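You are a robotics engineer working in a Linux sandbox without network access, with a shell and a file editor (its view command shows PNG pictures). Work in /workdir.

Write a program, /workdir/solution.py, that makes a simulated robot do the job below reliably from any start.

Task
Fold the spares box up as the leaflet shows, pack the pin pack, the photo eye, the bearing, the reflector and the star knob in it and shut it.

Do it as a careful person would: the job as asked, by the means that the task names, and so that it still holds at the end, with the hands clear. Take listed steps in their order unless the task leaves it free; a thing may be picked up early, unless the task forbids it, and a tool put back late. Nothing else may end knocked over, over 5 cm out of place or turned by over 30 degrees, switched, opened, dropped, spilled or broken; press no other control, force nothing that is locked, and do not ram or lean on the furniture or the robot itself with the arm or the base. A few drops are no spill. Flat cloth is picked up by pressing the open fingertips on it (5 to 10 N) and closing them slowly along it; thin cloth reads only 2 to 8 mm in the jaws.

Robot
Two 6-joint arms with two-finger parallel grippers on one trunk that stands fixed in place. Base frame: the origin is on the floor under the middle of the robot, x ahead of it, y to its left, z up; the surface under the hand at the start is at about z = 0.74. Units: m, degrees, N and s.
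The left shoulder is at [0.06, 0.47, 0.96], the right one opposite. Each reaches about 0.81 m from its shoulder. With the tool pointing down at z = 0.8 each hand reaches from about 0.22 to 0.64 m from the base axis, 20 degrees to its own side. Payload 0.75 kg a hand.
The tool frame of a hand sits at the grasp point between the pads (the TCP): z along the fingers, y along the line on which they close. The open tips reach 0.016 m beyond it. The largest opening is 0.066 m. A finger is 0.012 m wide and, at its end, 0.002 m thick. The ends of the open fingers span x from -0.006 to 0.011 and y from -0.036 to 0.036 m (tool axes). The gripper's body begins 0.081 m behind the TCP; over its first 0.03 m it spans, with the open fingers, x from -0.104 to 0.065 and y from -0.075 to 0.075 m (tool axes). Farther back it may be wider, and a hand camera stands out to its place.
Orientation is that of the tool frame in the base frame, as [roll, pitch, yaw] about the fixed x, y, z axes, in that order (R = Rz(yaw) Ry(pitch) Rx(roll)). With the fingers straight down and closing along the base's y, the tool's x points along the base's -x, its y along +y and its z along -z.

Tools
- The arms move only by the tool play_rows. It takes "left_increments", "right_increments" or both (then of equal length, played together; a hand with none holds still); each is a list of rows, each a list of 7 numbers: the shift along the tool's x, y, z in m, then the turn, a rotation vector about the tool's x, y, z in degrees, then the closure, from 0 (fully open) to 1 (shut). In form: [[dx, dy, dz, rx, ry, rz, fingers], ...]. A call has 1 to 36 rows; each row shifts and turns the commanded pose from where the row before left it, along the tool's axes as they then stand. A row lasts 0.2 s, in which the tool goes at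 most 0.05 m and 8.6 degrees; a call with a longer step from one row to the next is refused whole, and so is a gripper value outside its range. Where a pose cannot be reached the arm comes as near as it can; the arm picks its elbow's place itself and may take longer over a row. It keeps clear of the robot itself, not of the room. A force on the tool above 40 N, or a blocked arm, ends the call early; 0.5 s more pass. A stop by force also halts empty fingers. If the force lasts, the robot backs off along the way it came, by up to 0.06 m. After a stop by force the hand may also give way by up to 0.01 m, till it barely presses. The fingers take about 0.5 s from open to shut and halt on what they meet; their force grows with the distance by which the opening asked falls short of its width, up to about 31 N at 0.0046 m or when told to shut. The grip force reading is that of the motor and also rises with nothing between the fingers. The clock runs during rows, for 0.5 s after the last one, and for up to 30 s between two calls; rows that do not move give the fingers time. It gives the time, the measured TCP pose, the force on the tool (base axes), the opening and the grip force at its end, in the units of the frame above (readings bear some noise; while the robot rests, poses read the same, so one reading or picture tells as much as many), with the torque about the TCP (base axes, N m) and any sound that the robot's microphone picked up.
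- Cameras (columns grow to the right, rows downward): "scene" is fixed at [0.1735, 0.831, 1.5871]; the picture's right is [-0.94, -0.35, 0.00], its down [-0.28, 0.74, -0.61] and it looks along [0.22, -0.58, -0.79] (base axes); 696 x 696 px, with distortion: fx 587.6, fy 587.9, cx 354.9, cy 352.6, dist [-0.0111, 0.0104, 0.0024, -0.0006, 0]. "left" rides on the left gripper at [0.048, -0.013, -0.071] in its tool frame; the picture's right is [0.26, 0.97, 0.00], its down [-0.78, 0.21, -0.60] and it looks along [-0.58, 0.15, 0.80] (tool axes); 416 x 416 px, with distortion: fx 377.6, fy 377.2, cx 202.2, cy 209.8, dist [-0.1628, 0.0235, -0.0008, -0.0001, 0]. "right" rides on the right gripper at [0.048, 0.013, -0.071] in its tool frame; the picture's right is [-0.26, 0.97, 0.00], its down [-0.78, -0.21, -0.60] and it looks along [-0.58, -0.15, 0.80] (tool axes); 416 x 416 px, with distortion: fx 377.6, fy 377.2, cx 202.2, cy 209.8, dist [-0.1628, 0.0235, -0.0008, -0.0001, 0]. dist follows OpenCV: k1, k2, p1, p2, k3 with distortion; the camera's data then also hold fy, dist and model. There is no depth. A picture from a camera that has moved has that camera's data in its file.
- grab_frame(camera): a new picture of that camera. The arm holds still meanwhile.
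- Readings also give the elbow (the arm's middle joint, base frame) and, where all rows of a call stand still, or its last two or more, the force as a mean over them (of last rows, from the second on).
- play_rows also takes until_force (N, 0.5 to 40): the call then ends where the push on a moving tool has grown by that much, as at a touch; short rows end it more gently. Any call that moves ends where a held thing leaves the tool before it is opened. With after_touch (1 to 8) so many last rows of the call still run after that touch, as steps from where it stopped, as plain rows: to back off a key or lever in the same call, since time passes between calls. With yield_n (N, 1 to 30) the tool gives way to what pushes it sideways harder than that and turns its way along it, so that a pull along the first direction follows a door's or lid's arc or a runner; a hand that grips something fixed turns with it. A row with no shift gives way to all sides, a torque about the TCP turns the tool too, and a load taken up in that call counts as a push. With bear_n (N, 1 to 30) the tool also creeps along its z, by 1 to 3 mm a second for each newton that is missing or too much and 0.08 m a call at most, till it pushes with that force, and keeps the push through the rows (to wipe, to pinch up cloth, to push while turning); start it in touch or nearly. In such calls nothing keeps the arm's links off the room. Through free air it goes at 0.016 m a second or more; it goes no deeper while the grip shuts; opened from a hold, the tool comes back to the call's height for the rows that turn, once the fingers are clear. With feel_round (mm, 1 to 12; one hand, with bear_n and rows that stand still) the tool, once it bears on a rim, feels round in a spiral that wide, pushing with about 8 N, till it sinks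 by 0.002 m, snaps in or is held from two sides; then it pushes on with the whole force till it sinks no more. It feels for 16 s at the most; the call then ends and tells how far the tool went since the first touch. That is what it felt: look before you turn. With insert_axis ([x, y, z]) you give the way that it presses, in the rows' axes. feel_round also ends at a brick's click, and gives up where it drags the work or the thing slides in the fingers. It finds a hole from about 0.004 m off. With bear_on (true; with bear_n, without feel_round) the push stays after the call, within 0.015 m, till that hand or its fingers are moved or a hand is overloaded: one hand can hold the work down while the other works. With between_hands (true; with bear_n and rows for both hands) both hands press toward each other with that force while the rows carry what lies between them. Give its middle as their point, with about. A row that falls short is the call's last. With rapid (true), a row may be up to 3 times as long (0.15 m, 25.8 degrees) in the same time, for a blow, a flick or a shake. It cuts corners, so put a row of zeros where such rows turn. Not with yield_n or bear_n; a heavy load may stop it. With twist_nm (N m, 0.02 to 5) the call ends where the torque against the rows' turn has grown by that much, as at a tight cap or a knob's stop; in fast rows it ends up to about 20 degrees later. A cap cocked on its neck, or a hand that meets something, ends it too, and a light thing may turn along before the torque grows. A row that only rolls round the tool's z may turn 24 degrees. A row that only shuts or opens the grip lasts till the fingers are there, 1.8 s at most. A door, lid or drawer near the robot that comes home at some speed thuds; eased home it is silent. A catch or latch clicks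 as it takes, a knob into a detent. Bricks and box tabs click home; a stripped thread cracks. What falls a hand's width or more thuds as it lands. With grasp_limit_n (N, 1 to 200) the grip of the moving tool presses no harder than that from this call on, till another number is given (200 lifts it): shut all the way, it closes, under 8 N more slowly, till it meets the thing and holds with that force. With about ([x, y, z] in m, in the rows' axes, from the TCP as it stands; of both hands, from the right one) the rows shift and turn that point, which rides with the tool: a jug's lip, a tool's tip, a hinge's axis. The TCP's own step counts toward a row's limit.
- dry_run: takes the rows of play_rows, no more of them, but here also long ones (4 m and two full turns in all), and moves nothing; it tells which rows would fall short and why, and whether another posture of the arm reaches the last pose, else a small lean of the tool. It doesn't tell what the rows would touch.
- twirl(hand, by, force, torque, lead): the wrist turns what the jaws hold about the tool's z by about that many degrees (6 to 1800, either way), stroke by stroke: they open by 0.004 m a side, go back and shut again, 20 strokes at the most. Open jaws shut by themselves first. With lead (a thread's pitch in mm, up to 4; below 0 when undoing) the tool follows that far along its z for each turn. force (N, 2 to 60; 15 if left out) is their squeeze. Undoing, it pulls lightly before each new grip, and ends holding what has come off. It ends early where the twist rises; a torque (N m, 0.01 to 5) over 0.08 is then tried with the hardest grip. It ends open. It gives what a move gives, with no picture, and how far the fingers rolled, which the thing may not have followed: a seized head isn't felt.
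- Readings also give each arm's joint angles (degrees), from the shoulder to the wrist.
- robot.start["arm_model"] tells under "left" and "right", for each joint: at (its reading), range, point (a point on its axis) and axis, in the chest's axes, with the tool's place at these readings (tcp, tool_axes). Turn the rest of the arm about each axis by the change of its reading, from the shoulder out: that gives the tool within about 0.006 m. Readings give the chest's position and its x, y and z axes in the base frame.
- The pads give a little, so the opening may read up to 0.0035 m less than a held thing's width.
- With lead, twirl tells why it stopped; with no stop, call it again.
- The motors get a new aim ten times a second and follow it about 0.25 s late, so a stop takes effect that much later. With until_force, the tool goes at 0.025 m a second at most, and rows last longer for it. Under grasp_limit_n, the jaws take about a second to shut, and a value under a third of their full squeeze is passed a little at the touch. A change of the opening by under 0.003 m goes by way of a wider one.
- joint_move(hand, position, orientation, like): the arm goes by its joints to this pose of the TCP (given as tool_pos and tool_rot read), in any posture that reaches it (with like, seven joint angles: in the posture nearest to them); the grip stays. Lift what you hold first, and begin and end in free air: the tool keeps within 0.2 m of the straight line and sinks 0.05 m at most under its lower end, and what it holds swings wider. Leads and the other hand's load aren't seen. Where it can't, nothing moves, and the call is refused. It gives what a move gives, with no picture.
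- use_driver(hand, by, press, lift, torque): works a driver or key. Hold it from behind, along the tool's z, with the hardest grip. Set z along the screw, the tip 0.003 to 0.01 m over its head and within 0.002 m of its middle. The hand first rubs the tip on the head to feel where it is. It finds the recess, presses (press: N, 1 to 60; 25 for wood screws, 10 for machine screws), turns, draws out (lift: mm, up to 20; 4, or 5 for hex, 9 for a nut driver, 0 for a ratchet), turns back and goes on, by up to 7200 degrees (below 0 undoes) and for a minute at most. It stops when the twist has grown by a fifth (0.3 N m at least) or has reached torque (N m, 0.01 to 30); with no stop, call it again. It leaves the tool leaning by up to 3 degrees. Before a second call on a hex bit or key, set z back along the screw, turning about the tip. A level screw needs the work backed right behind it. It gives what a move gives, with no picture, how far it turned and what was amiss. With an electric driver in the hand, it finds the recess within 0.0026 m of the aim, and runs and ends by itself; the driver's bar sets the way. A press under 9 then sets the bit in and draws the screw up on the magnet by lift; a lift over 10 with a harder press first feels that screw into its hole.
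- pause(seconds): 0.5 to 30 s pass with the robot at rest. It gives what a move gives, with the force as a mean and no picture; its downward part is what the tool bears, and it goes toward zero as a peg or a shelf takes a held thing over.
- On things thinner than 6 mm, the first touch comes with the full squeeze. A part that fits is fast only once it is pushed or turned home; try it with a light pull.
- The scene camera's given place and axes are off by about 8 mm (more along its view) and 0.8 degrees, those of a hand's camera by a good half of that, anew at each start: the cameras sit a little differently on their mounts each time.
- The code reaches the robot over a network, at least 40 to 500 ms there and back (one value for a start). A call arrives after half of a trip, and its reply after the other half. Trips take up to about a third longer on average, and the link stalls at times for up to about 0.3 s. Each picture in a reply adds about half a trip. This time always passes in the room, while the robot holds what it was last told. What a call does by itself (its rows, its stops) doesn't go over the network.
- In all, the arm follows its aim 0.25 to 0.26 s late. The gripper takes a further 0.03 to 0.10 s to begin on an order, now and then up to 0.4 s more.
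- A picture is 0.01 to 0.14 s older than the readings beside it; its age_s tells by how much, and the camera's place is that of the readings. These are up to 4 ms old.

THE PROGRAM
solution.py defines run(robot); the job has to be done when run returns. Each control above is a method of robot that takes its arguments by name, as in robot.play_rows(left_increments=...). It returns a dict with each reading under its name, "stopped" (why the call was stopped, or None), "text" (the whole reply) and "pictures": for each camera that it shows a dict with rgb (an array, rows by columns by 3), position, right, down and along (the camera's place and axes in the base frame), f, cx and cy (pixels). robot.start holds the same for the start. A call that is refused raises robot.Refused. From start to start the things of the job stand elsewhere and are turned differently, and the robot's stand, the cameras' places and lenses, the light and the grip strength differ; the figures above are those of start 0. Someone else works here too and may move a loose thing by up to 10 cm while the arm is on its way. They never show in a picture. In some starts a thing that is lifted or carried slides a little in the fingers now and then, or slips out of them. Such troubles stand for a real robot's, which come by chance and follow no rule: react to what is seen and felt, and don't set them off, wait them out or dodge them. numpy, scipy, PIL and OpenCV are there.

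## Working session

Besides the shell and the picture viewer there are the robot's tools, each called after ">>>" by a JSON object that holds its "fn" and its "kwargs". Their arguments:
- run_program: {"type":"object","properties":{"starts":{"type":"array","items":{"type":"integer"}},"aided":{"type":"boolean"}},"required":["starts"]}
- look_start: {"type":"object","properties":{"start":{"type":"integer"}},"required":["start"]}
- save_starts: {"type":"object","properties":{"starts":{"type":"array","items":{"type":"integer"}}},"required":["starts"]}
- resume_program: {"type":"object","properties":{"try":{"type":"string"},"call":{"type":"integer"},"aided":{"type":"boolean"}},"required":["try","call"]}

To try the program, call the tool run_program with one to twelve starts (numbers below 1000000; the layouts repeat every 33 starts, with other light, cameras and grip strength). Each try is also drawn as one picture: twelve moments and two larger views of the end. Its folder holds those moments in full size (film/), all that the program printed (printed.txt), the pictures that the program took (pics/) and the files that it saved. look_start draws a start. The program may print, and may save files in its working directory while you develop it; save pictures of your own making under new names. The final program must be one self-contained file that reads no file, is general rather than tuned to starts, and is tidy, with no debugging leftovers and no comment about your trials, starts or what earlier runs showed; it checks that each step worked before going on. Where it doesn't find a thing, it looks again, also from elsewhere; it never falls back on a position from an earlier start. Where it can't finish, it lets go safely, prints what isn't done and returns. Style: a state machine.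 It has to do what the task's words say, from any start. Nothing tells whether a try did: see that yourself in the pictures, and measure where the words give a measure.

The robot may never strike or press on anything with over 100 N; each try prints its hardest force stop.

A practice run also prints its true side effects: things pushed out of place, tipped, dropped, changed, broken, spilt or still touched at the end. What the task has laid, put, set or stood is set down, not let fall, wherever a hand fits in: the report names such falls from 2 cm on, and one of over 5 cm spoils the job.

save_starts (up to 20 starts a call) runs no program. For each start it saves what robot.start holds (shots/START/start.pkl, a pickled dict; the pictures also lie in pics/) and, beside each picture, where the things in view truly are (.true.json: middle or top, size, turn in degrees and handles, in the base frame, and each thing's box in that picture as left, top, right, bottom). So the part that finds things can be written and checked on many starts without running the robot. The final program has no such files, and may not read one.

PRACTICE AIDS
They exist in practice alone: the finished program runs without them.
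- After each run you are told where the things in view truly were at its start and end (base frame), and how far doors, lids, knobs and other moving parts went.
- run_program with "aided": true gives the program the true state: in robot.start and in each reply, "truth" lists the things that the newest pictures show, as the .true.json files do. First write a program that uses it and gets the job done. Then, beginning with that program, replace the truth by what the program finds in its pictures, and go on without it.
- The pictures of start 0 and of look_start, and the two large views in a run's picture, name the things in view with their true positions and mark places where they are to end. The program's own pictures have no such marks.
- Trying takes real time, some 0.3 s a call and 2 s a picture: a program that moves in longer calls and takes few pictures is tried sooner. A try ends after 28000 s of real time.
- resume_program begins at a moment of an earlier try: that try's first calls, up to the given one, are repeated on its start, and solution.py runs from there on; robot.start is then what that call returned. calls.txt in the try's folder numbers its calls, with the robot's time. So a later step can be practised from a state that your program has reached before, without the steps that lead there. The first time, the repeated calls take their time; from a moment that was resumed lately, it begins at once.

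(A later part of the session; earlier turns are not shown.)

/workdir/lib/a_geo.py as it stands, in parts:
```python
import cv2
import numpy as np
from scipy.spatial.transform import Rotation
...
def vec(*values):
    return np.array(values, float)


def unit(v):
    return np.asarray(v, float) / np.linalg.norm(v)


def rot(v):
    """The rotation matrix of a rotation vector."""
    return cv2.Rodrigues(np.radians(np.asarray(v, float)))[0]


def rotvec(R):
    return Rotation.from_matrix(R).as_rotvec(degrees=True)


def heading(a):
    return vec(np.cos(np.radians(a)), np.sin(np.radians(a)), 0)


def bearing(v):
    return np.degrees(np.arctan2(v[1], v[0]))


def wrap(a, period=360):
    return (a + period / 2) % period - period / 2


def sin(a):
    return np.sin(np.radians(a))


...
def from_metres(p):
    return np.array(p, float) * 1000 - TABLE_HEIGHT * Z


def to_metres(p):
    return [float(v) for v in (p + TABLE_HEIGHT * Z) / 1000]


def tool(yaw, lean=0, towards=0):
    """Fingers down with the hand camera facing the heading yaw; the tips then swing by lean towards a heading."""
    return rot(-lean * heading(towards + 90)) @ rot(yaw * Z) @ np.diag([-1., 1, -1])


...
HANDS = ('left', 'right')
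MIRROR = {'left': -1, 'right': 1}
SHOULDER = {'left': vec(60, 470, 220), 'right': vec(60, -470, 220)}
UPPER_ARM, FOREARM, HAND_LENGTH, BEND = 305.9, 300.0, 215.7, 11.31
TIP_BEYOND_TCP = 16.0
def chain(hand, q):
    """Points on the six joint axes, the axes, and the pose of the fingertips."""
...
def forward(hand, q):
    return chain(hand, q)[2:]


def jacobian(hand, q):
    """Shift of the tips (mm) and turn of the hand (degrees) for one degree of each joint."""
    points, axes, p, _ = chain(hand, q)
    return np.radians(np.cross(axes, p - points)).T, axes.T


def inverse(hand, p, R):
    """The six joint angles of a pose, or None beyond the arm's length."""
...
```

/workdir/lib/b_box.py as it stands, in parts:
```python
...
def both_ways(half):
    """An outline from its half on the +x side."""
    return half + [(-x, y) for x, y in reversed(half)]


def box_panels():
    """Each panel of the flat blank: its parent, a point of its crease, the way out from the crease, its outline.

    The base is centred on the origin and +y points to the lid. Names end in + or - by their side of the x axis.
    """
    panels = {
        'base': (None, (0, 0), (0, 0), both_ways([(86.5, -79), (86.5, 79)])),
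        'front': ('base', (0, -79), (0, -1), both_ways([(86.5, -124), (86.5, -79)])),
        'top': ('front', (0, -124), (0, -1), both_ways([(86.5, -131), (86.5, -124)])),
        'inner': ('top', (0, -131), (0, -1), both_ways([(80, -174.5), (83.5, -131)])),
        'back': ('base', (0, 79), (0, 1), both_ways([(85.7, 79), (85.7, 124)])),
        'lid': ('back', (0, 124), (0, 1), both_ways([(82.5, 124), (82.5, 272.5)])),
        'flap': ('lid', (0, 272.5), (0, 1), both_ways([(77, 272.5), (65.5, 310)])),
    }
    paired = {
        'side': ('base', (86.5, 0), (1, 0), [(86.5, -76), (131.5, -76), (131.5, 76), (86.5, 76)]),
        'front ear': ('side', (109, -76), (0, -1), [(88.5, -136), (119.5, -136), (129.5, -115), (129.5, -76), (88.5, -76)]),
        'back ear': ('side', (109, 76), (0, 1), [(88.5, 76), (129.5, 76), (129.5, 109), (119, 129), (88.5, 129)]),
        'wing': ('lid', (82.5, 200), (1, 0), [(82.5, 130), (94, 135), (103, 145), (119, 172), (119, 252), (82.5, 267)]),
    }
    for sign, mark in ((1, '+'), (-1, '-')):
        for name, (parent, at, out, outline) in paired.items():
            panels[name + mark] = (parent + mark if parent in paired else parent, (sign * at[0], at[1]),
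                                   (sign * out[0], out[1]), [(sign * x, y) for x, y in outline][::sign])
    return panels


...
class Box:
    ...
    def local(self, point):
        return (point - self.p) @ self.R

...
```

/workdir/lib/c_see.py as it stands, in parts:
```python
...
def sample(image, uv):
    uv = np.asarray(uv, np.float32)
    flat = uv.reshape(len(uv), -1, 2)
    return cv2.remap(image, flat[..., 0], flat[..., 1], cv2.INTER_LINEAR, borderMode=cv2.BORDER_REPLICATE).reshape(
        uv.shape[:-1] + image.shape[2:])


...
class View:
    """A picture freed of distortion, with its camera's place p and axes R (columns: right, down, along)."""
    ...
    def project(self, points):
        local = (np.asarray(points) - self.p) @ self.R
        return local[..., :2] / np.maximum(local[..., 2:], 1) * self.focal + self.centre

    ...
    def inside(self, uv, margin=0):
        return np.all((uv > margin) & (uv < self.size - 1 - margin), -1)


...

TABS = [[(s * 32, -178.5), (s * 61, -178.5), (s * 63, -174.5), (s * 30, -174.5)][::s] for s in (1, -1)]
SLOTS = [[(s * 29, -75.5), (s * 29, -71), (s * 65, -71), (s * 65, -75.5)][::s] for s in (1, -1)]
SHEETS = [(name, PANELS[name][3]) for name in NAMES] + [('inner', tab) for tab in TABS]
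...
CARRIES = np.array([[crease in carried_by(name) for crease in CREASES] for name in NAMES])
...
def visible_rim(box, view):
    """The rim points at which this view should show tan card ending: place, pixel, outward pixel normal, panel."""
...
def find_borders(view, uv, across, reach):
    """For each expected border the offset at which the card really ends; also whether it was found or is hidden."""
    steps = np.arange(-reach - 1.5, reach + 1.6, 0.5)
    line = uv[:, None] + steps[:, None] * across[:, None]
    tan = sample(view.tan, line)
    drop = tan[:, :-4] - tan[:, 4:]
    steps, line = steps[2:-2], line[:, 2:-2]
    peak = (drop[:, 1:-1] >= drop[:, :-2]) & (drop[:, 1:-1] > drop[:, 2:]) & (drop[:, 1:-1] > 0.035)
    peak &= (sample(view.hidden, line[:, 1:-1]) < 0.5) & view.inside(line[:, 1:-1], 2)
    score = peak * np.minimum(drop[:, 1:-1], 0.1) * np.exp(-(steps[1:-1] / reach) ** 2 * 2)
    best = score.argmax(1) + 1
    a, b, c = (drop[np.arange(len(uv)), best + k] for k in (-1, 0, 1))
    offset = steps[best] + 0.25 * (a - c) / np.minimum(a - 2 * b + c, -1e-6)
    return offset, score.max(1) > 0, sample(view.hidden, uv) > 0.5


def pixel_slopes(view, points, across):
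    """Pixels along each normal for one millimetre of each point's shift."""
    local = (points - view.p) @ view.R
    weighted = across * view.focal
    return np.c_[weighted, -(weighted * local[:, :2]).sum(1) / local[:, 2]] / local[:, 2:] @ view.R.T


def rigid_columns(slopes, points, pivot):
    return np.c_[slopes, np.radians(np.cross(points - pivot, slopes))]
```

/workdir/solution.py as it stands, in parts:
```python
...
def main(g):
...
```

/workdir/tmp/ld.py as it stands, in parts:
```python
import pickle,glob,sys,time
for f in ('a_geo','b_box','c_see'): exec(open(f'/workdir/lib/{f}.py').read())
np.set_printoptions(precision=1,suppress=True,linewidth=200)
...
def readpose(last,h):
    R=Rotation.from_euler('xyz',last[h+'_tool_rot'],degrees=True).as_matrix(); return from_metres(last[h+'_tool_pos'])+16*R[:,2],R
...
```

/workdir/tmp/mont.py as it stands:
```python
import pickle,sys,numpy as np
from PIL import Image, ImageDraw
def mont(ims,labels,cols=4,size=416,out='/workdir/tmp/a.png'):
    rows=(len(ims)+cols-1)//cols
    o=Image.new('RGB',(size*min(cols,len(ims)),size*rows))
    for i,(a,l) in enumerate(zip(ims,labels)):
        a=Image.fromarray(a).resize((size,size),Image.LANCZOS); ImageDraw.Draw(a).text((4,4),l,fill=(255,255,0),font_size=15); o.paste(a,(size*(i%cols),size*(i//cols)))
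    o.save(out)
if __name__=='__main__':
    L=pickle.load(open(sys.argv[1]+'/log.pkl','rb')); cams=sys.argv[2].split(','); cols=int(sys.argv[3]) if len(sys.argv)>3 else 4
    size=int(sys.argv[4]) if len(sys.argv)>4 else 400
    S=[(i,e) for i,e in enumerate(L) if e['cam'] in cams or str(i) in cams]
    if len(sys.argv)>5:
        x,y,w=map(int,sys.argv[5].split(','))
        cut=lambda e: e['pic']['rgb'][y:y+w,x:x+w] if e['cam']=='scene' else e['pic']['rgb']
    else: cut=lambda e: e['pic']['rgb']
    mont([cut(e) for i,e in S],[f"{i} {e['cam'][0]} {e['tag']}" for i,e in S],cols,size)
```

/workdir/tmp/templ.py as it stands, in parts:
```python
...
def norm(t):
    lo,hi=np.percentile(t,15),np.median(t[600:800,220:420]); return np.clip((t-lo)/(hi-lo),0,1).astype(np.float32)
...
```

View /workdir/tmp/a.png

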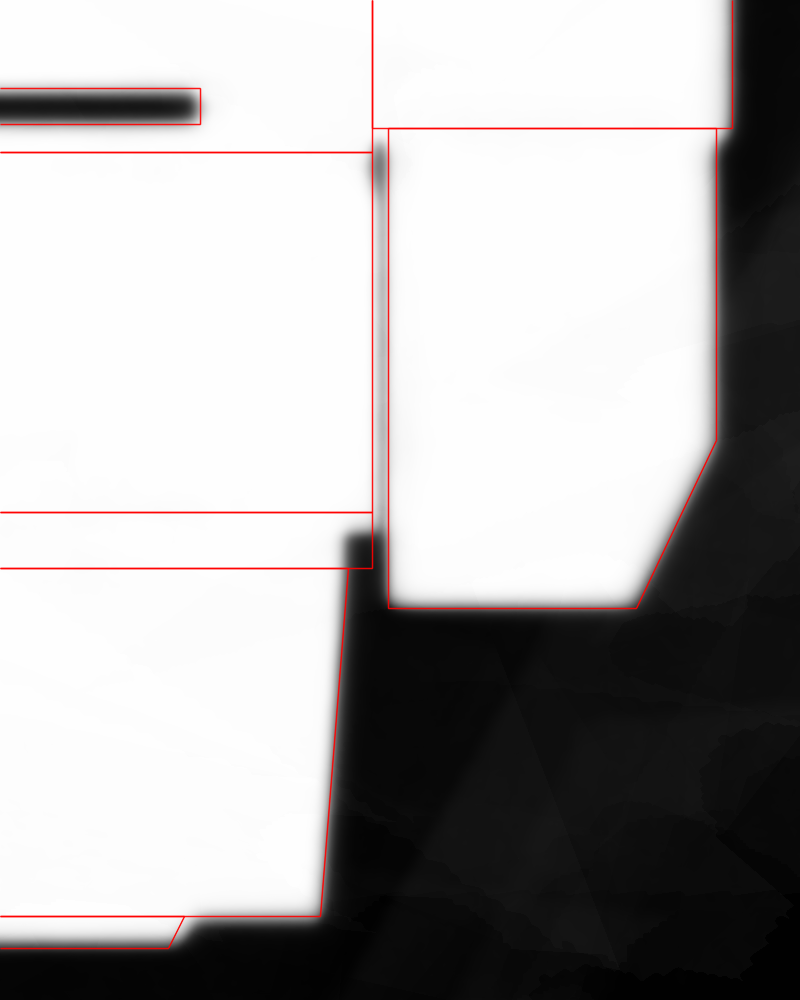

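```bash
cd /workdir; python - <<'E'
import re
s=open('lib/b_box.py').read()
s=s.replace("both_ways([(86.5, -124), (86.5, -79)])","both_ways([(87.2, -126.3), (87.2, -84), (86, -79)])").replace("both_ways([(86.5, -131), (86.5, -124)])","both_ways([(83.3, -131), (83.3, -124)])").replace("(80, -174.5), (83.5, -131)","(80.2, -175), (83.5, -131)")
open('lib/b_box.py','w').write(s)
s=open('lib/c_see.py').read()
s=s.replace("[(s * 32, -178.5), (s * 61, -178.5), (s * 63, -174.5), (s * 30, -174.5)]","[(s * 32, -178.5), (s * 61.5, -178.5), (s * 64, -175), (s * 30, -175)]").replace("[(s * 29, -75.5), (s * 29, -71), (s * 65, -71), (s * 65, -75.5)]","[(s * 29, -75.3), (s * 29, -71.3), (s * 64.7, -71.3), (s * 64.7, -75.3)]")
open('lib/c_see.py','w').write(s)
E
python tmp/h1.py > /dev/null; cat > tmp/h3.py <<'E'
exec(open('/workdir/tmp/ld.py').read())
from scipy.optimize import least_squares
out=pickle.load(open('tmp/h1.pkl','rb'))
def grav(h,q):
    pts,ax,p,R=chain(h,q); ms=[(1.0,(pts[1]+pts[2])/2,2),(0.6,pts[2]+.6*(pts[3]-pts[2]),3),(0.9,pts[3]+R@vec(10,0,90),6)]
    return np.array([sum(ax[j]@np.cross(c-pts[j],-9.81e-3*m*Z) for m,c,k in ms if j<k) for j in range(6)])
for run,fs in out.items():
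  for h in HANDS:
    F=[f for f in fs if f['h']==h and f['fr']>.62 and f['n']>60]
    for mode in (0,1):
      def err(x):
        E=[]
        for f in F:
            q=f['q']; p0,R0=forward(h,q); p1,R1=forward(h,q+x[:6]+mode*x[15:21]*grav(h,q))
            cp=p1+R1@(R0.T@(f['cp0']-p0)+x[6:9]); cR=R1@rot(x[9:12])@R0.T@f['cR0']
            c=vec(400,100,0); D=rot(x[14]*Z); cp=c+D@(cp-c)+[x[12],x[13],0]; cR=D@cR
            E.append(np.r_[f['cp']+95*f['cR'][:,2]-cp-95*cR[:,2],rotvec(f['cR']@cR.T)])
        return np.array(E)
      Ls=[np.linalg.cholesky(np.linalg.inv(f['C']*4+np.diag([.5,.5,.5,.1,.1,.1])**2)).T for f in F]
      res=lambda x: np.r_[np.concatenate([l@e for l,e in zip(Ls,err(x))]),x/np.r_[[2]*6,[4]*3,[.5]*3,.4,.4,.3,[.5]*6]]
      r=least_squares(res,np.zeros(21),loss='soft_l1'); x=r.x
      print(run,h,len(F),'cost',round(r.cost),'off',x[:6],'mount',x[6:12],'box',x[12:15],'k',(x[15:]*10) if mode else '','med|e|',np.median(abs(err(x)),0).round(2))
      if mode and run[-1]=='8' and h=='left': print(err(x))
E
python tmp/h3.py
```

```text
019_start28 left 19 cost 32 off [ 0.1 -0.1 -0.   0.6  0.2 -1.7] mount [-2.5 -6.4 -9.7  0.1  0.4  0.1] box [ 0.3 -0.3 -0. ] k  med|e| [1.4 0.7 1.6 0.2 0.2 0.1]
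019_start28 left 19 cost 30 off [ 0.1  0.3 -0.5  0.6  0.1 -1.7] mount [ -2.4  -6.4 -10.1   0.1   0.3   0.1] box [ 0.2 -0.3 -0. ] k [-0.  -0.5  1.4 -0.9 -3.  -0.5] med|e| [1.2 0.8 1.6 0.3 0.2 0.1]
[[-1.6 -0.3  1.7  0.2 -0.4  0.2]
 [ 1.7  1.6 -0.3 -0.3  0.2 -0.7]
 [ 2.8 -1.4  1.9  0.7  0.8 -0.3]
 [-0.8  0.8  2.   0.2 -0.  -0. ]
 [-1.4 -0.6  0.7 -0.   0.  -0.1]
 [ 4.7  0.6  3.  -0.4  2.   0.1]
 [-0.1 -0.1 -0.8 -0.1 -0.1 -0.2]
 [ 1.3  1.7 -0.6  0.2  0.2  0.2]
 [ 3.1 -1.6  2.2  0.5  1.   0.2]
 [ 0.9 -3.  -1.7  1.2  0.1  0.1]
 [-2.8  0.4 -0.5 -0.  -0.8  0.1]
 [-1.8 -0.9  2.   0.3 -0.6 -0. ]
 [ 0.6 -0.8 -1.2 -0.1  0.1 -0.1]
 [ 1.1  0.5  0.3 -0.1  0.2 -0.2]
 [-0.8  0.  -0.1  0.  -0.3  0. ]
 [-0.4 -2.   3.5  1.6 -0.4  0.1]
 [-0.5 -0.8 -1.2  0.3  0.   0. ]
 [ 1.2  0.7 -1.6 -0.4 -0.  -0.3]
 [ 3.1 -0.2  2.2  0.7  1.3 -0.5]]
019_start28 right 20 cost 26 off [ 0.6  0.1  0.  -2.1 -0.5  1.3] mount [ 1.9  0.8 -3.6 -0.3  0.5  0.1] box [0.2 0.3 0.1] k  med|e| [0.8 0.7 0.6 0.1 0.2 0.1]
019_start28 right 20 cost 26 off [ 0.6  0.3 -0.  -2.1 -0.5  1.3] mount [ 1.9  0.8 -4.1 -0.3  0.5  0.1] box [0.1 0.2 0.1] k [ 0.  -0.2 -0.  -2.2  0.2 -0.2] med|e| [0.8 0.7 0.6 0.1 0.2 0.1]
019_start23 left 20 cost 26 off [ 1.3  0.1 -0.  -2.9 -1.2  1. ] mount [ 6.6 -0.5 -4.9  0.2 -0.1 -0.1] box [-0.   0.  -0.1] k  med|e| [1.4 1.2 1.4 0.4 0.5 0.2]
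019_start23 left 20 cost 26 off [ 1.3  0.1  0.1 -2.9 -1.2  1. ] mount [ 6.6 -0.5 -5.2  0.2 -0.1 -0.1] box [ 0.  -0.  -0.1] k [ 0.   0.1 -0.3 -0.7 -1.3 -1.1] med|e| [1.4 1.2 1.5 0.4 0.5 0.2]
019_start23 right 21 cost 44 off [ 0.8  0.2 -0.4 -3.5  1.2  1.3] mount [ 7.3 -1.7 -4.6 -0.3  0.2  0.1] box [ 0.2  2.9 -0.2] k  med|e| [1.  1.1 0.7 0.5 0.4 0.1]
019_start23 right 21 cost 43 off [ 0.8  0.8 -0.9 -3.5  1.1  1.3] mount [ 7.3 -1.6 -4.4 -0.3  0.3  0.1] box [ 0.2  2.3 -0.2] k [ 0.  -0.7  1.4  0.4  1.1 -0.3] med|e| [1.1 1.  0.6 0.4 0.5 0.1]
```

```bash
cd /workdir; cat > tmp/h4.py <<'E'
exec(open('/workdir/tmp/ld.py').read())
ims=[];lab=[]
for s in range(9):
    st=pickle.load(open(f'shots/{s}/start.pkl','rb'))
    for h in HANDS:
        v=View(h,st['pictures'][h]); p,R=readpose(st,h); im=v.rgb.copy()
        for y in (-33,33):
            for x in (6,-6):
                a=v.project(p+R@vec(x,y,0)); cv2.circle(im,tuple(a.round().astype(int)),2,(255,0,0),-1)
        ims.append(im); lab.append(f'{s} {h} {st[h+"_opening"]}')
mont(ims,lab,6,266)
E
python tmp/h4.py
```

```text
(no output)
```

View /workdir/tmp/a.png

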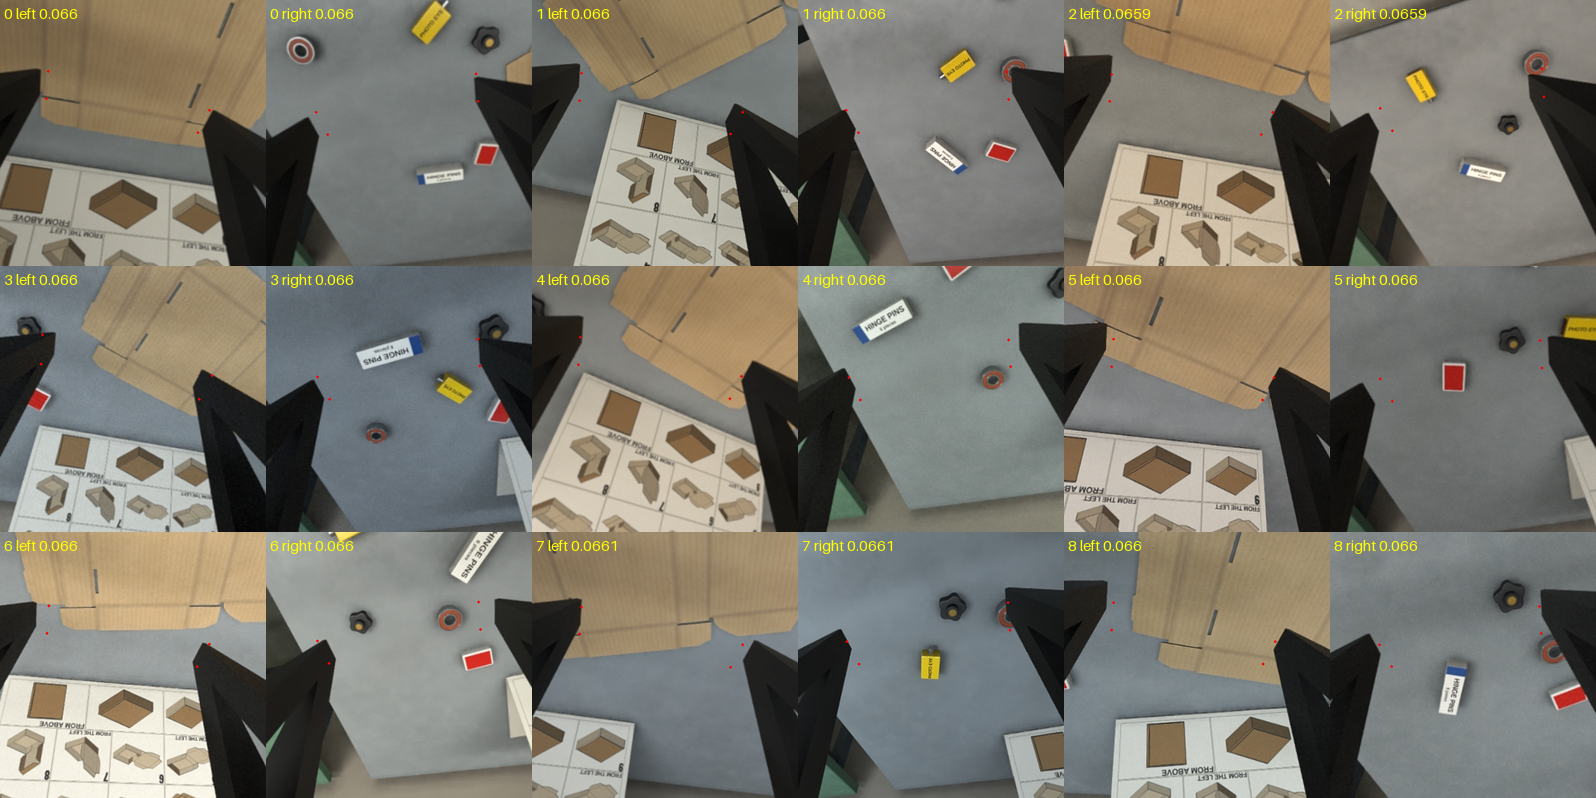

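```bash
cd /workdir; cat > tmp/h5.py <<'E'
exec(open('/workdir/tmp/ld.py').read())
from scipy.optimize import least_squares
def tips(v,p,R,w=66):
    m=-MIRROR[v.camera]; out=[]
    for y,d in ((-m*w/2,(m*0.8,-0.6)),(m*w/2,(-m*0.15,-1))):
        c=v.project(p+R@vec(6,y,0))
        g=np.stack(np.meshgrid(np.arange(-50,50,.25),np.arange(-50,50,.25)),-1)+c
        a=sample(v.soft.sum(2),g); lo,hi=np.percentile(a,[3,60]); 
        n,lab,st,_=cv2.connectedComponentsWithStats((a<(lo+hi)/2).astype(np.uint8)); k=1+st[1:,4].argmax()
        pts=g[lab==k]; s=pts@unit(d); out.append(pts[s>s.max()-.25].mean(0))
    return np.array(out)
def mount(v,p,R,uv,w=66):
    m=-MIRROR[v.camera]
    r=least_squares(lambda t:(v.project(p+(np.array([[6,-m*w/2,0],[6,m*w/2,0]])-t)@R.T)-uv).ravel(),np.zeros(3)); return r.x,np.abs(r.fun).max()
if __name__=='__main__':
  for run in ('019_start28','019_start23'):
    L=pickle.load(open(f'runs/{run}/log.pkl','rb'))
    for i in (1,2,5,9,24,25,28,32):
        e=L[i];h=e['cam']; v=View(h,e['pic']); p,R=readpose(e['last'],h); uv=tips(v,p,R); print(run,h,uv.ravel(),*mount(v,p,R,uv))
  M={h:[] for h in HANDS}
  for s in range(40):
    st=pickle.load(open(f'shots/{s}/start.pkl','rb'))
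    for h in HANDS:
        v=View(h,st['pictures'][h]); p,R=readpose(st,h); t,e=mount(v,p,R,tips(v,p,R))
        if e<2: M[h].append(t)
  for h in HANDS: print(h,len(M[h]),np.mean(M[h],0),np.std(M[h],0))
E
python tmp/h5.py
```

```text
019_start28 left [112.8  94.  347.5 150.8] [-3.3 -6.1 -9.2] 0.9465543350688392
019_start28 left [112.8  94.  347.6 150.9] [-4.2 -6.5 -9.2] 1.1191185902399639
019_start28 left [113.   94.1 346.8 150.7] [-4.  -7.5 -9.5] 0.9260198226926946
019_start28 left [112.6  93.5 347.6 150.8] [-2.9 -6.3 -9. ] 0.9730692989552381
019_start28 right [322.8 113.1  75.2 172.3] [ 1.4  0.7 -1.5] 0.22597895712459604
019_start28 right [322.5 113.2  75.2 172.2] [-0.7  0.9 -0.5] 0.15071634431302527
019_start28 right [322.  113.3  75.8 172.4] [-0.3  0.4 -1.4] 0.06853652564313961
019_start28 right [322.5 113.3  75.4 172.5] [ 0.8  0.1 -0.9] 0.3460622026572082
019_start23 left [ 81.1 123.2 319.7 180.8] [ 3.9 -0.4 -3.4] 0.6211799297092568
019_start23 left [ 80.9 123.2 319.7 180.9] [ 3.9 -0.5 -3.2] 0.5355280161744247
019_start23 left [ 81.  123.2 276.3 170.6] [ 15.3   3.9 -25.7] 0.5171525086877011
019_start23 left [ 80.2 123.3 320.  180.8] [ 4.2 -0.5 -2.9] 0.3923439490864098
019_start23 right [326.8 123.3  92.7 181. ] [ 4.8 -1.1 -4.7] 1.2656355691238161
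019_start23 right [326.  123.   92.5 181.1] [ 6.4 -0.3 -4.9] 1.5475103348591404
019_start23 right [319.6  61.5  92.7 180.7] [-2.3 -2.3 -7.3] 30.936226802212417
019_start23 right [325.9 123.6  93.3 180.8] [ 6.4  0.3 -5.2] 1.1935367430991448
left 40 [-1.8 -0.5 -1.3] [3.9 3.1 5. ]
right 31 [-3.5  0.3  1.9] [3.2 2.8 3.8]
```

```bash
cd /workdir/lib; cat > d_est.py <<'E'


# ---------------------------------------------------------------- what is known of the arms, the cameras and the box

OFFSET = {'left': slice(0, 6), 'right': slice(18, 24)}
PLAY = {'left': slice(6, 12), 'right': slice(24, 30)}
MOUNT = {'left': slice(12, 18), 'right': slice(30, 36), 'scene': slice(36, 42)}
STAND, FOLDS = slice(42, 48), slice(48, 62)
OFFSET_SPREAD, PLAY_SPREAD = vec(0.8, 0.4, 0.5, 2.5, 1.5, 2), vec(0.08, 0.08, 0.1, 0.25, 0.25, 0.2)


def read_pose(readings, hand):
    R = Rotation.from_euler('xyz', readings[hand + '_tool_rot'], degrees=True).as_matrix()
    return from_metres(readings[hand + '_tool_pos']) + TIP_BEYOND_TCP * R[:, 2], R


class Belief:
    """A Kalman filter over the joints' offsets and play, the cameras' mounts, the box's place and its creases."""

    def __init__(self, start):
        arm = np.r_[OFFSET_SPREAD, PLAY_SPREAD, 4, 4, 4, 0.4, 0.4, 0.4]
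        self.x = np.zeros(FOLDS.stop)
        self.P = np.diag(np.r_[arm, arm, 7, 7, 9, 0.7, 0.7, 0.7, 10, 10, 0.1, 0.05, 0.05, 3, np.full(len(CREASES), 0.2)] ** 2)
        self.level = np.eye(3)
        self.seat = {}
        for hand in HANDS:
            p, R = read_pose(start, hand)
            view = View(hand, start['pictures'][hand])
            self.seat[hand] = (view.p - p) @ R, R.T @ view.R

    def copy(self):
        twin = copy.copy(self)
        twin.x, twin.P = self.x.copy(), self.P.copy()
        return twin

    @property
    def box(self):
        stand = self.x[STAND]
        return Box(stand[:3], rot(stand[3:] * (1, 1, 0)) @ rot(stand[5] * Z), dict(zip(CREASES, self.x[FOLDS])))

    def offsets(self, hand):
        return self.x[OFFSET[hand]] + self.x[PLAY[hand]]

    def reset(self, where, mean, spread):
        self.x[where] = mean
        self.P[where, :] = self.P[:, where] = 0
        index = np.arange(len(self.x))[where]
        self.P[index, index] = np.square(spread)

    def expect_box(self, p=None, yaw=None, shift=5.0, turn=2.0, tilt=0.3):
        """The box may have moved: take it to stand about here, on the table."""
        p = self.box.p if p is None else p
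        yaw = self.x[STAND][5] if yaw is None else yaw
        self.reset(STAND, [p[0], p[1], 0, 0, 0, yaw], [shift, shift, 0.1 + tilt, tilt, tilt, turn])

    def expect_fold(self, name, angle=None, spread=5.0):
        index = FOLDS.start + CREASES.index(name)
        self.reset(index, self.x[index] if angle is None else angle, spread)

    def adopt(self, view):
        """Notes the joint readings behind a new picture."""
        view.given = view.p, view.R
        if view.camera in HANDS:
            at, axes = self.seat[view.camera]
            R = view.R @ axes.T
            view.joints = inverse(view.camera, view.p - R @ at, R)
            self.reset(PLAY[view.camera], 0, PLAY_SPREAD)
        self.place(view)
        return view

    def place(self, view):
        """Puts a view's camera where it is believed to have been."""
        mount = self.x[MOUNT[view.camera]]
        if view.camera == 'scene':
            view.p, view.R = view.given[0] + mount[:3], rot(mount[3:]) @ view.given[1]
        else:
            at, axes = self.seat[view.camera]
            view.chain = chain(view.camera, view.joints + self.offsets(view.camera))
            p, R = view.chain[2:]
            view.p, view.R = p + R @ (at + mount[:3]), R @ rot(mount[3:]) @ axes

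    def camera_columns(self, view, points, slopes, on_hand=False):
        """How the state moves fixed points (or points that ride on the hand) across a picture."""
        J = np.zeros((len(points), len(self.x)))
        mount = -rigid_columns(slopes, points, view.p)
        if view.camera in HANDS:
            pivots, axes, _, R = view.chain
            mount = np.c_[mount[:, :3] @ R, mount[:, 3:] @ R]
            if not on_hand:
                turns = np.radians(np.cross(points[:, None] - pivots, slopes[:, None]))
                J[:, OFFSET[view.camera]] = J[:, PLAY[view.camera]] = -(turns * axes).sum(2)
        J[:, MOUNT[view.camera]] = mount
        return J

    def rim_columns(self, view, points, across, panel):
        box = self.box
        slopes = pixel_slopes(view, points, across)
        J = self.camera_columns(view, points, slopes)
        J[:, STAND] = rigid_columns(slopes, points, box.p)
        frames = box.frames()
        for k, name in enumerate(CREASES):
            (R, t), (_, at, out, _) = frames[name], PANELS[name]
            turn = np.radians(np.cross(points - t - R @ vec(*at, 0), slopes)) @ R @ vec(out[1], -out[0], 0)
            J[:, FOLDS.start + k] = turn * CARRIES[panel, k]
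        return J

    def observe(self, J, miss, spread):
        gain = self.P @ J.T @ np.linalg.inv(J @ self.P @ J.T + np.eye(len(J)) * spread ** 2)
        self.x += gain @ miss
        self.P -= gain @ J @ self.P

    def fit_fingertips(self, view, opening):
        """Finds the camera's shift on its mount from the corners of the open fingertips; tells whether they were seen."""
        p, R = view.chain[2:]
        m = -MIRROR[view.camera]
        corners = np.array([p + R @ vec(7.5, side * m * opening / 2, 0) for side in (-1, 1)])
        window = np.stack(np.meshgrid(*[np.arange(-55, 55, 0.5)] * 2), -1)
        misses = []
        for uv, way in zip(view.project(corners), (unit((0.8 * m, -0.6)), unit((-0.15 * m, -1)))):
            light = sample(view.soft.sum(2), window + uv)
            _, labels, stats, _ = cv2.connectedComponentsWithStats((light < np.percentile(light, [3, 60]).mean()).astype(np.uint8))
            finger = window[labels == 1 + stats[1:, cv2.CC_STAT_AREA].argmax()]
            misses.append(finger[finger @ way > (finger @ way).max() - 0.4].mean(0))
        points, across = np.repeat(corners, 2, 0), np.tile(np.eye(2), (2, 1))
        J = self.camera_columns(view, points, pixel_slopes(view, points, across), on_hand=True)
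        miss = np.ravel(misses)
        if miss @ np.linalg.solve(J @ self.P @ J.T + np.eye(4) * 4, miss) > 22:
            return False
        self.observe(J, miss, 2.0)
        self.place(view)
        return True

    def fit(self, views, widest=40):
        """Fits the box's borders to the views; gives the counts of border points that match and that do not."""
        prior, weight = self.x.copy(), np.linalg.inv(self.P)
        for limit in [r for r in (40, 30, 20, 14, 9, 6, 4) if r <= widest] + [3, 3]:
            rows, misses, scales, tried = [], [], [], 0
            for view in views:
                self.place(view)
                points, uv, across, panel = visible_rim(self.box, view)
                if len(points) == 0:
                    continue
                J = self.rim_columns(view, points, across, panel)
                doubt = np.sqrt(np.einsum('ij,jk,ik->i', J, self.P, J))
                reach = np.clip(2.5 * doubt, 3, limit)
                offset, found, hidden = find_borders(view, uv, across, reach)
                tried += (found | ~hidden).sum()
                rows.append(J[found]), misses.append(offset[found]), scales.append(np.maximum(reach[found] / 5, 0.7))
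            if not rows:
                return 0, 0
            J, miss, scale = np.concatenate(rows), np.concatenate(misses), np.concatenate(scales)
            step = np.zeros(len(prior))
            for soften in (3, 2, 1, 1):
                w = 1 / (1 + ((miss - J @ step) / (soften * scale)) ** 2) / (3 * scale) ** 2
                H = J.T @ (J * w[:, None]) + weight
                step = np.linalg.solve(H, J.T @ (w * miss) - weight @ (self.x - prior))
            self.x += step
        self.P = np.linalg.inv(H)
        self.surprise = (self.x - prior) @ weight @ (self.x - prior)
        for view in views:
            self.place(view)
        matched = int((np.abs(miss - J @ step) < 1.5).sum())
        return matched, int(tried - matched)
E
python - <<'E'
s=open('a_geo.py').read(); s=s.replace("import cv2\n","import copy\n\nimport cv2\n"); open('a_geo.py','w').write(s)
s=open('c_see.py').read()
s=s.replace("steps = np.arange(-reach - 1.5, reach + 1.6, 0.5)","reach = np.broadcast_to(reach, len(uv))[:, None]\n    steps = np.arange(-np.ceil(reach.max()) - 1.5, reach.max() + 1.6, 0.5)")
s=s.replace("& view.inside(line[:, 1:-1], 2)\n","& view.inside(line[:, 1:-1], 2) & (np.abs(steps[1:-1]) <= reach)\n")
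open('c_see.py','w').write(s)
E
cat > e_arm.py <<'E'


# ---------------------------------------------------------------- moving the arms

WIDEST = 66.0
JOINT_GIVE = vec(0.73, 0.22, 0.25, 1.05, 0.7, 4.0)  # degrees for each newton metre


class Trouble(Exception):
    """A step cannot be done as planned."""


def trailing(q, way):
    """How far each joint's aim must lead for the joint to rest at q after moving the given way (-1 to 1)."""
    upper, fore = sin(q[1] + BEND), sin(q[1] + q[2])
    high = vec(0.3, -0.3 - 0.3 * upper, 0.05, 0.25, 0.2, 0.3)
    low = vec(-0.28, -0.39 - 1.25 * upper - 0.79 * fore, -0.85, -0.05, -0.05, -0.25)
    return (high + low) / 2 + way * (high - low) / 2


def to(p=None, R=None, gap=None, push=None):
    """A waypoint: place and axes of the fingertips, gap between them, force to exert. None keeps what was before."""
    return p, R, gap, None if push is None else np.zeros(3) + push


class Arm:
    """Turns true fingertip poses into rows, allowing for the joints' offsets, friction and give."""

    def __init__(self, rig, hand):
        self.rig, self.hand = rig, hand
        self.way, self.push = np.zeros(6), np.zeros(3)
        self.gap = min(self.opening, WIDEST)
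        self.settle()

    @property
    def joints(self):
        return inverse(self.hand, *read_pose(self.rig.readings, self.hand))

    @property
    def pose(self):
        return forward(self.hand, self.joints + self.rig.belief.offsets(self.hand))

    @property
    def opening(self):
        return self.rig.readings[self.hand + '_opening'] * 1000

    @property
    def squeeze(self):
        return self.rig.readings[self.hand + '_finger_force']

    @property
    def force(self):
        return np.array(self.rig.readings[self.hand + '_contact_force'])

    def settle(self):
        """In free air: takes the arm's aim to be the one that leaves it where it now rests."""
        self.goal = self.joints
        self.aim = forward(self.hand, self.goal + trailing(self.goal, self.way))
        self.p, self.R = self.pose

    def halt(self):
        """After a stop the robot aims where it stands."""
        self.goal, self.aim, self.push = self.joints, read_pose(self.rig.readings, self.hand), np.zeros(3)
        self.p, self.R = self.pose

    def solve(self, p, R, push=None):
        q = inverse(self.hand, p, R)
        if q is None:
            raise Trouble(f'the {self.hand} hand cannot reach {p.round()}')
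        if push is not None:
            q = q + JOINT_GIVE * (np.degrees(jacobian(self.hand, q)[0]).T @ push / 1000)
        return q - self.rig.belief.offsets(self.hand)

    def steps(self, waypoints, stride, turn):
        p, R, gap, push = self.p, self.R, self.gap, self.push
        steps = []
        for waypoint in waypoints:
            p1, R1, gap1, push1 = (old if new is None else new for old, new in zip((p, R, gap, push), waypoint))
            swing = rotvec(R.T @ R1)
            need = max(np.linalg.norm(p1 - p) / stride, np.linalg.norm(swing) / turn, np.linalg.norm(push1 - push) / 4)
            count = max(1, int(np.ceil(need - 1e-6)))
            steps += [(p + (p1 - p) * t, R @ rot(swing * t), gap + (gap1 - gap) * t, push + (push1 - push) * t)
                      for t in np.arange(1, count + 1) / count]
            p, R, gap, push = p1, R1, gap1, push1
        return steps

    def row(self, step):
        q = self.solve(step[0], step[1], step[3])
        self.way = np.clip(self.way + (q - self.goal) / 0.08, -1, 1)
        p, R = forward(self.hand, q + trailing(q, self.way))
        p0, R0 = self.aim
        shift = (p - TIP_BEYOND_TCP * R[:, 2] - p0 + TIP_BEYOND_TCP * R0[:, 2]) @ R0
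        turn = rotvec(R0.T @ R)
        shift, turn = shift * min(1, 49.5 / (np.linalg.norm(shift) + 1e-9)), turn * min(1, 8.5 / (np.linalg.norm(turn) + 1e-9))
        R = R0 @ rot(turn)
        self.goal, self.aim = q, (p0 + R0 @ shift + TIP_BEYOND_TCP * (R - R0)[:, 2], R)
        self.p, self.R, self.gap, self.push = step
        return [float(v) for v in (*shift / 1000, *turn, np.clip(1 - self.gap / WIDEST, 0, 1))]


class Rig:
    """The robot: both arms, the cameras and the belief that ties them to the box."""

    def __init__(self, robot):
        self.robot, self.readings = robot, robot.start
        self.belief = Belief(robot.start)
        self.arm = {hand: Arm(self, hand) for hand in HANDS}

    def move(self, stride=25.0, turn=6.0, free=False, **moves):
        """Leads the named hands through their waypoints together; tells whether they went all the way."""
        options = {key: moves.pop(key) for key in list(moves) if key not in HANDS}
        paths = {hand: self.arm[hand].steps(waypoints, stride, turn) for hand, waypoints in moves.items()}
        length = max(map(len, paths.values()))
        for hand, path in paths.items():
            path += [path[-1]] * (length - len(path))
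            for step in path:
                self.arm[hand].solve(*step[:2])
        for first in range(0, length, 36):
            rows = {hand + '_increments': [self.arm[hand].row(step) for step in path[first:first + 36]]
                    for hand, path in paths.items()}
            self.readings = self.robot.play_rows(**rows, **options)
            if self.readings['stopped']:
                for hand in paths:
                    self.arm[hand].halt()
                return False
        if free:
            for hand in paths:
                self.arm[hand].settle()
        return True

    def swing(self, hand, p, R):
        """A move by the joints through free air."""
        arm = self.arm[hand]
        q = arm.solve(p, R)
        aim = forward(hand, q + trailing(q, 0))
        self.readings = self.robot.joint_move(
            hand=hand, position=to_metres(aim[0] - TIP_BEYOND_TCP * aim[1][:, 2]),
            orientation=Rotation.from_matrix(aim[1]).as_euler('xyz', degrees=True).tolist(), like=np.insert(q, 2, 0).tolist())
        arm.goal, arm.aim, arm.p, arm.R, arm.way, arm.push = q, aim, p, R, np.zeros(6), np.zeros(3)

    def picture(self, camera):
        return self.belief.adopt(View(camera, self.robot.grab_frame(camera=camera)['pictures'][camera]))
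E
cat > x_dev.py <<'E'


import pickle
np.set_printoptions(precision=1,suppress=True,linewidth=200)
TN={'left side':'side-','right side':'side+','left front ear':'front ear-','right front ear':'front ear+','left back ear':'back ear-','right back ear':'back ear+','front wall':'front','wall top':'top','inner wall':'inner','back wall':'back','lid':'lid','left lid wing':'wing-','right lid wing':'wing+','lid flap':'flap'}
class Spy:
    def __init__(s,robot): s.r=robot; s.start=robot.start; s.Refused=robot.Refused; s.log=[]; s.last=robot.start; s.tag=''; s.fold={}; s.box=None; s.n=0; s.note(robot.start); s.belief=None
    def note(s,r):
        s.seen={}
        for t in r.get('truth',[]):
            if t['name']=='spares box': s.box=t
            elif t['name'][11:] in TN: s.seen[TN[t['name'][11:]]]=t['now']
        s.fold.update(s.seen)
    def __getattr__(s,name):
        def call(**kw):
            r=getattr(s.r,name)(**kw); s.n+=1
            if name=='grab_frame':
                s.note(r); c=kw['camera']
                s.log.append(dict(tag=s.tag,cam=c,pic=r['pictures'][c],n=s.n,last={k:v for k,v in s.last.items() if k not in('pictures','text','truth')},truth={t['name']:t for t in r.get('truth',[])},belief=(s.belief.x.copy(),s.belief.P.copy(),s.belief.seat) if s.belief else None))
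            else:
                s.last=r
                for l in r['text'].split('\n'):
                    if not l.startswith(('time:','left_','right_','chest','stops so')) and 'joints allow' not in l: print(f'  MSG#{s.n}',l[:200])
            return r
        return call
def tell(g,tag,cam='scene',hands=()):
    s=g.robot; s.tag=tag; v=g.picture(cam); b=s.box
    t=''.join(f" | {h[0]} p{g.belief.box.local(g.arm[h].pose[0])} o{g.arm[h].opening:.1f} f{g.arm[h].squeeze:.0f} F{g.arm[h].force.round().astype(int)}" for h in hands)
    print(f"#{s.n} {tag}: {[round(c*1000) for c in b['centre']]} y{b['yaw']:.0f} t{b['tilt']}",' '.join(f'{k}={a:.1f}' for k,a in s.seen.items() if abs(a)>1)+t)
    return v
def truebox(g):
    b=g.robot.box; return Box(np.r_[from_metres(b['centre'])[:2],0],rot(b['yaw']*Z),g.robot.fold)
def calibrate(g,hands=HANDS):
    B=g.belief; t=truebox(g); B.expect_box(t.p,t.yaw,1,0.5,0.05)
    for h in hands:
        az=bearing(t.p-SHOULDER[h]); first=True
        for dy,z,yw in ((-20,170,0),(-80,110,80),(-80,110,-80)):
            p=t.at(0,dy,z); R=tool(az+yw,15,az)
            g.swing(h,p,R); v=g.picture(h)
            if first: ok=B.fit_fingertips(v,66)
            best=None
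            for d in ([(0,0),(3,0),(-3,0),(0,2),(0,-2)] if first else [(0,0)]):
                c=B.copy(); c.x[OFFSET[h]][3:5]+=d; m=c.fit([v])
                if best is None or m[0]-m[1]>best[0][0]-best[0][1]: best=(m,c)
                if m[0]>5*m[1]: break
            B.x,B.P=best[1].x,best[1].P; first=False
            print('cal',h,ok,best[0],B.x[OFFSET[h]],B.x[MOUNT[h]][:3])
        g.swing(h,vec(330,-MIRROR[h]*330,230),tool(180))
def run(robot):
    spy=Spy(robot); g=Rig(spy); spy.belief=g.belief
    try: main(g)
    finally: pickle.dump(spy.log,open('log.pkl','wb'))
E
cd /workdir; cat > mk <<'E'
#!/bin/bash
cd /workdir; cat lib/[a-w]_*.py lib/x_dev.py dev/$1 > solution.py; python -c "import ast;ast.parse(open('solution.py').read())"
E
sed -i "s/for f in ('a_geo','b_box','c_see'): exec(open(f'\/workdir\/lib\/{f}.py').read())/for f in sorted(glob.glob('\/workdir\/lib\/[a-w]_*.py')): exec(compile(open(f).read(),f,'exec'))/" tmp/ld.py
cat > tmp/h6.py <<'E'
exec(open('/workdir/tmp/ld.py').read())
st=pickle.load(open('shots/28/start.pkl','rb')); L=pickle.load(open('runs/019_start28/log.pkl','rb')); b=L[0]['truth']['spares box']
B=Belief(st); B.expect_box(from_metres(b['centre']),b['yaw'],3,1,.05)
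for i in [2,23,5,6,9,10,13,14,28,29,32,33,35,40]:
    e=L[i]; t0=time.time(); v=B.adopt(View(e['cam'],e['pic']))
    if i in(2,28): print(B.fit_fingertips(v,66))
    print(i,B.fit([v]),round(B.surprise,1),B.x[OFFSET.get(e['cam'],STAND)],B.x[MOUNT[e['cam']]],B.x[STAND],round(time.time()-t0,2))
E
python tmp/h6.py
```

```text
True
2 (225, 19) 1.6 [ 0.3 -0.3 -0.  -0.6 -0.  -0.4] [-1.6 -6.4 -7.9 -0.  -0.   0.2] [354.9 169.8  -0.    0.    0.   12.1] 0.09
23 (492, 70) 3.2 [354.2 169.6  -0.   -0.   -0.   11.9] [ 6.9 -1.1 -1.3  0.3  0.5 -0.8] [354.2 169.6  -0.   -0.   -0.   11.9] 0.15
5 (180, 21) 1.6 [ 0.3 -0.4 -0.1  0.3  0.1 -1.5] [-1.9 -6.  -8.1  0.2  0.2  0.2] [353.9 170.   -0.   -0.   -0.   11.8] 0.07
6 (137, 34) 0.8 [ 0.2 -0.3 -0.1  0.5  0.1 -1.7] [-1.9 -6.1 -8.4  0.1  0.3  0.2] [353.7 170.2  -0.   -0.   -0.   11.8] 0.07
9 (163, 40) 5.1 [ 0.2 -0.4  0.2  0.7  0.1 -1.5] [-2.4 -6.3 -7.9  0.   0.3  0.2] [351.5 169.6  -0.    0.   -0.   12.2] 0.07
10 (211, 8) 1.7 [ 0.1 -0.5  0.2  0.8  0.1 -1.7] [-2.4 -6.5 -7.8 -0.1  0.3  0.2] [351.8 170.3  -0.   -0.   -0.   12.1] 0.07
13 (244, 77) 1.9 [ 0.2 -0.5  0.3  0.7  0.2 -1.5] [-2.5 -6.3 -8.   0.   0.3  0.2] [351.3 170.9  -0.   -0.   -0.   12.1] 0.09
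14 (189, 38) 0.8 [ 0.2 -0.5  0.3  0.6  0.1 -1.5] [-2.3 -6.3 -8.3  0.   0.4  0.2] [351.1 170.9  -0.   -0.   -0.   12.1] 0.08
True
28 (142, 33) 0.7 [ 0.4 -0.1 -0.1 -1.1  0.3  0.3] [ 1.   1.4 -1.4  0.1 -0.  -0. ] [351.4 171.   -0.   -0.   -0.   12.2] 0.08
29 (244, 6) 0.5 [ 0.5 -0.1  0.1 -1.2  0.2  0.4] [ 0.9  1.3 -1.5  0.   0.  -0. ] [351.4 171.   -0.   -0.   -0.   12.2] 0.09
32 (157, 4) 4.6 [ 0.6 -0.1  0.1 -1.7  0.1  0.9] [ 1.2  0.9 -1.9 -0.2  0.1 -0. ] [351.2 170.6  -0.   -0.   -0.   12.1] 0.07
33 (188, 16) 2.2 [ 0.6 -0.2  0.1 -1.8  0.1  1.1] [ 1.2  1.  -1.8 -0.2  0.1 -0. ] [351.1 170.7  -0.   -0.   -0.   12. ] 0.07
35 (155, 2) 2.3 [ 0.6 -0.2  0.2 -1.8 -0.   1.2] [ 1.3  1.1 -1.8 -0.1  0.  -0. ] [350.9 170.6  -0.   -0.   -0.   12. ] 0.08
40 (168, 37) 4.5 [ 0.6 -0.2  0.2 -1.9 -0.4  1.2] [ 1.   0.8 -2.2 -0.3  0.4 -0. ] [351.4 171.1  -0.    0.   -0.   12.1] 0.08
```

```bash
cd /workdir; cat > dev/e9.py <<'E'
def look(g,h,shift=3,turn=1):
    g.belief.expect_box(shift=shift,turn=turn); v=g.picture(h)
    for k,a in g.robot.fold.items(): g.belief.expect_fold(k,a,0.5)
    m=g.belief.fit([v]); return m
def couple(g,h,x,y,d,N,down,phis):
    a=g.arm[h]; p0=-2.6
    for z in (70,12):
        b=g.belief.box; hd=b.yaw+d; az=bearing(b.p-SHOULDER[h])
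        s=1 if abs(wrap(hd-90-az-180))<abs(wrap(hd+90-az-180)) else -1
        R=lambda phi: tool(hd-90*s,phi,hd)
        if z>50: g.swing(h,b.at(x,y,z),R(p0)); m=look(g,h,10,3)
        else: g.move(**{h:[to(b.at(x,y,z),R(p0),66)]},free=True); m=look(g,h)
    b=g.belief.box; p=b.at(x,y,1.5); print('fit',m)
    g.move(**{h:[to(p+3*Z,R(p0)),to(p),to(push=-down*Z)]},stride=4); tell(g,'down',h,[h]); print('   T',g.readings[h+'_wrist_torque'],'tilt',bearing([-a.pose[1][2,2],a.pose[1][:,2]@heading(hd)]))
    g.move(**{h:[to(gap=0),to(),to(),to()]},grasp_limit_n=N); tell(g,'shut',h,[h])
    pA=p-s*R(p0)[:,1]*a.opening/2
    for phi in phis:
        if a.squeeze<2: break
        g.move(**{h:[to(pA+s*R(phi)[:,1]*a.opening/2,R(phi))]},turn=2); tell(g,f'phi{phi}',h,[h])
    g.move(**{h:[to(push=0),to(a.p+2*Z,gap=a.opening+4),to(gap=66),to(a.p+70*Z)]}); tell(g,'released',h)
def main(g):
    calibrate(g,['left'])
    couple(g,'left',101,-20,0,5,16,(4,9,14,20,26,32,38))
    couple(g,'left',-101,-20,180,7,16,(4,9,14,20,26,32,38))
    couple(g,'left',104,99,90,5,16,(4,14,26,38))
    g.robot.pause(seconds=20); tell(g,'later','left')
E
./mk e9.py
```

```text
(no output)
```

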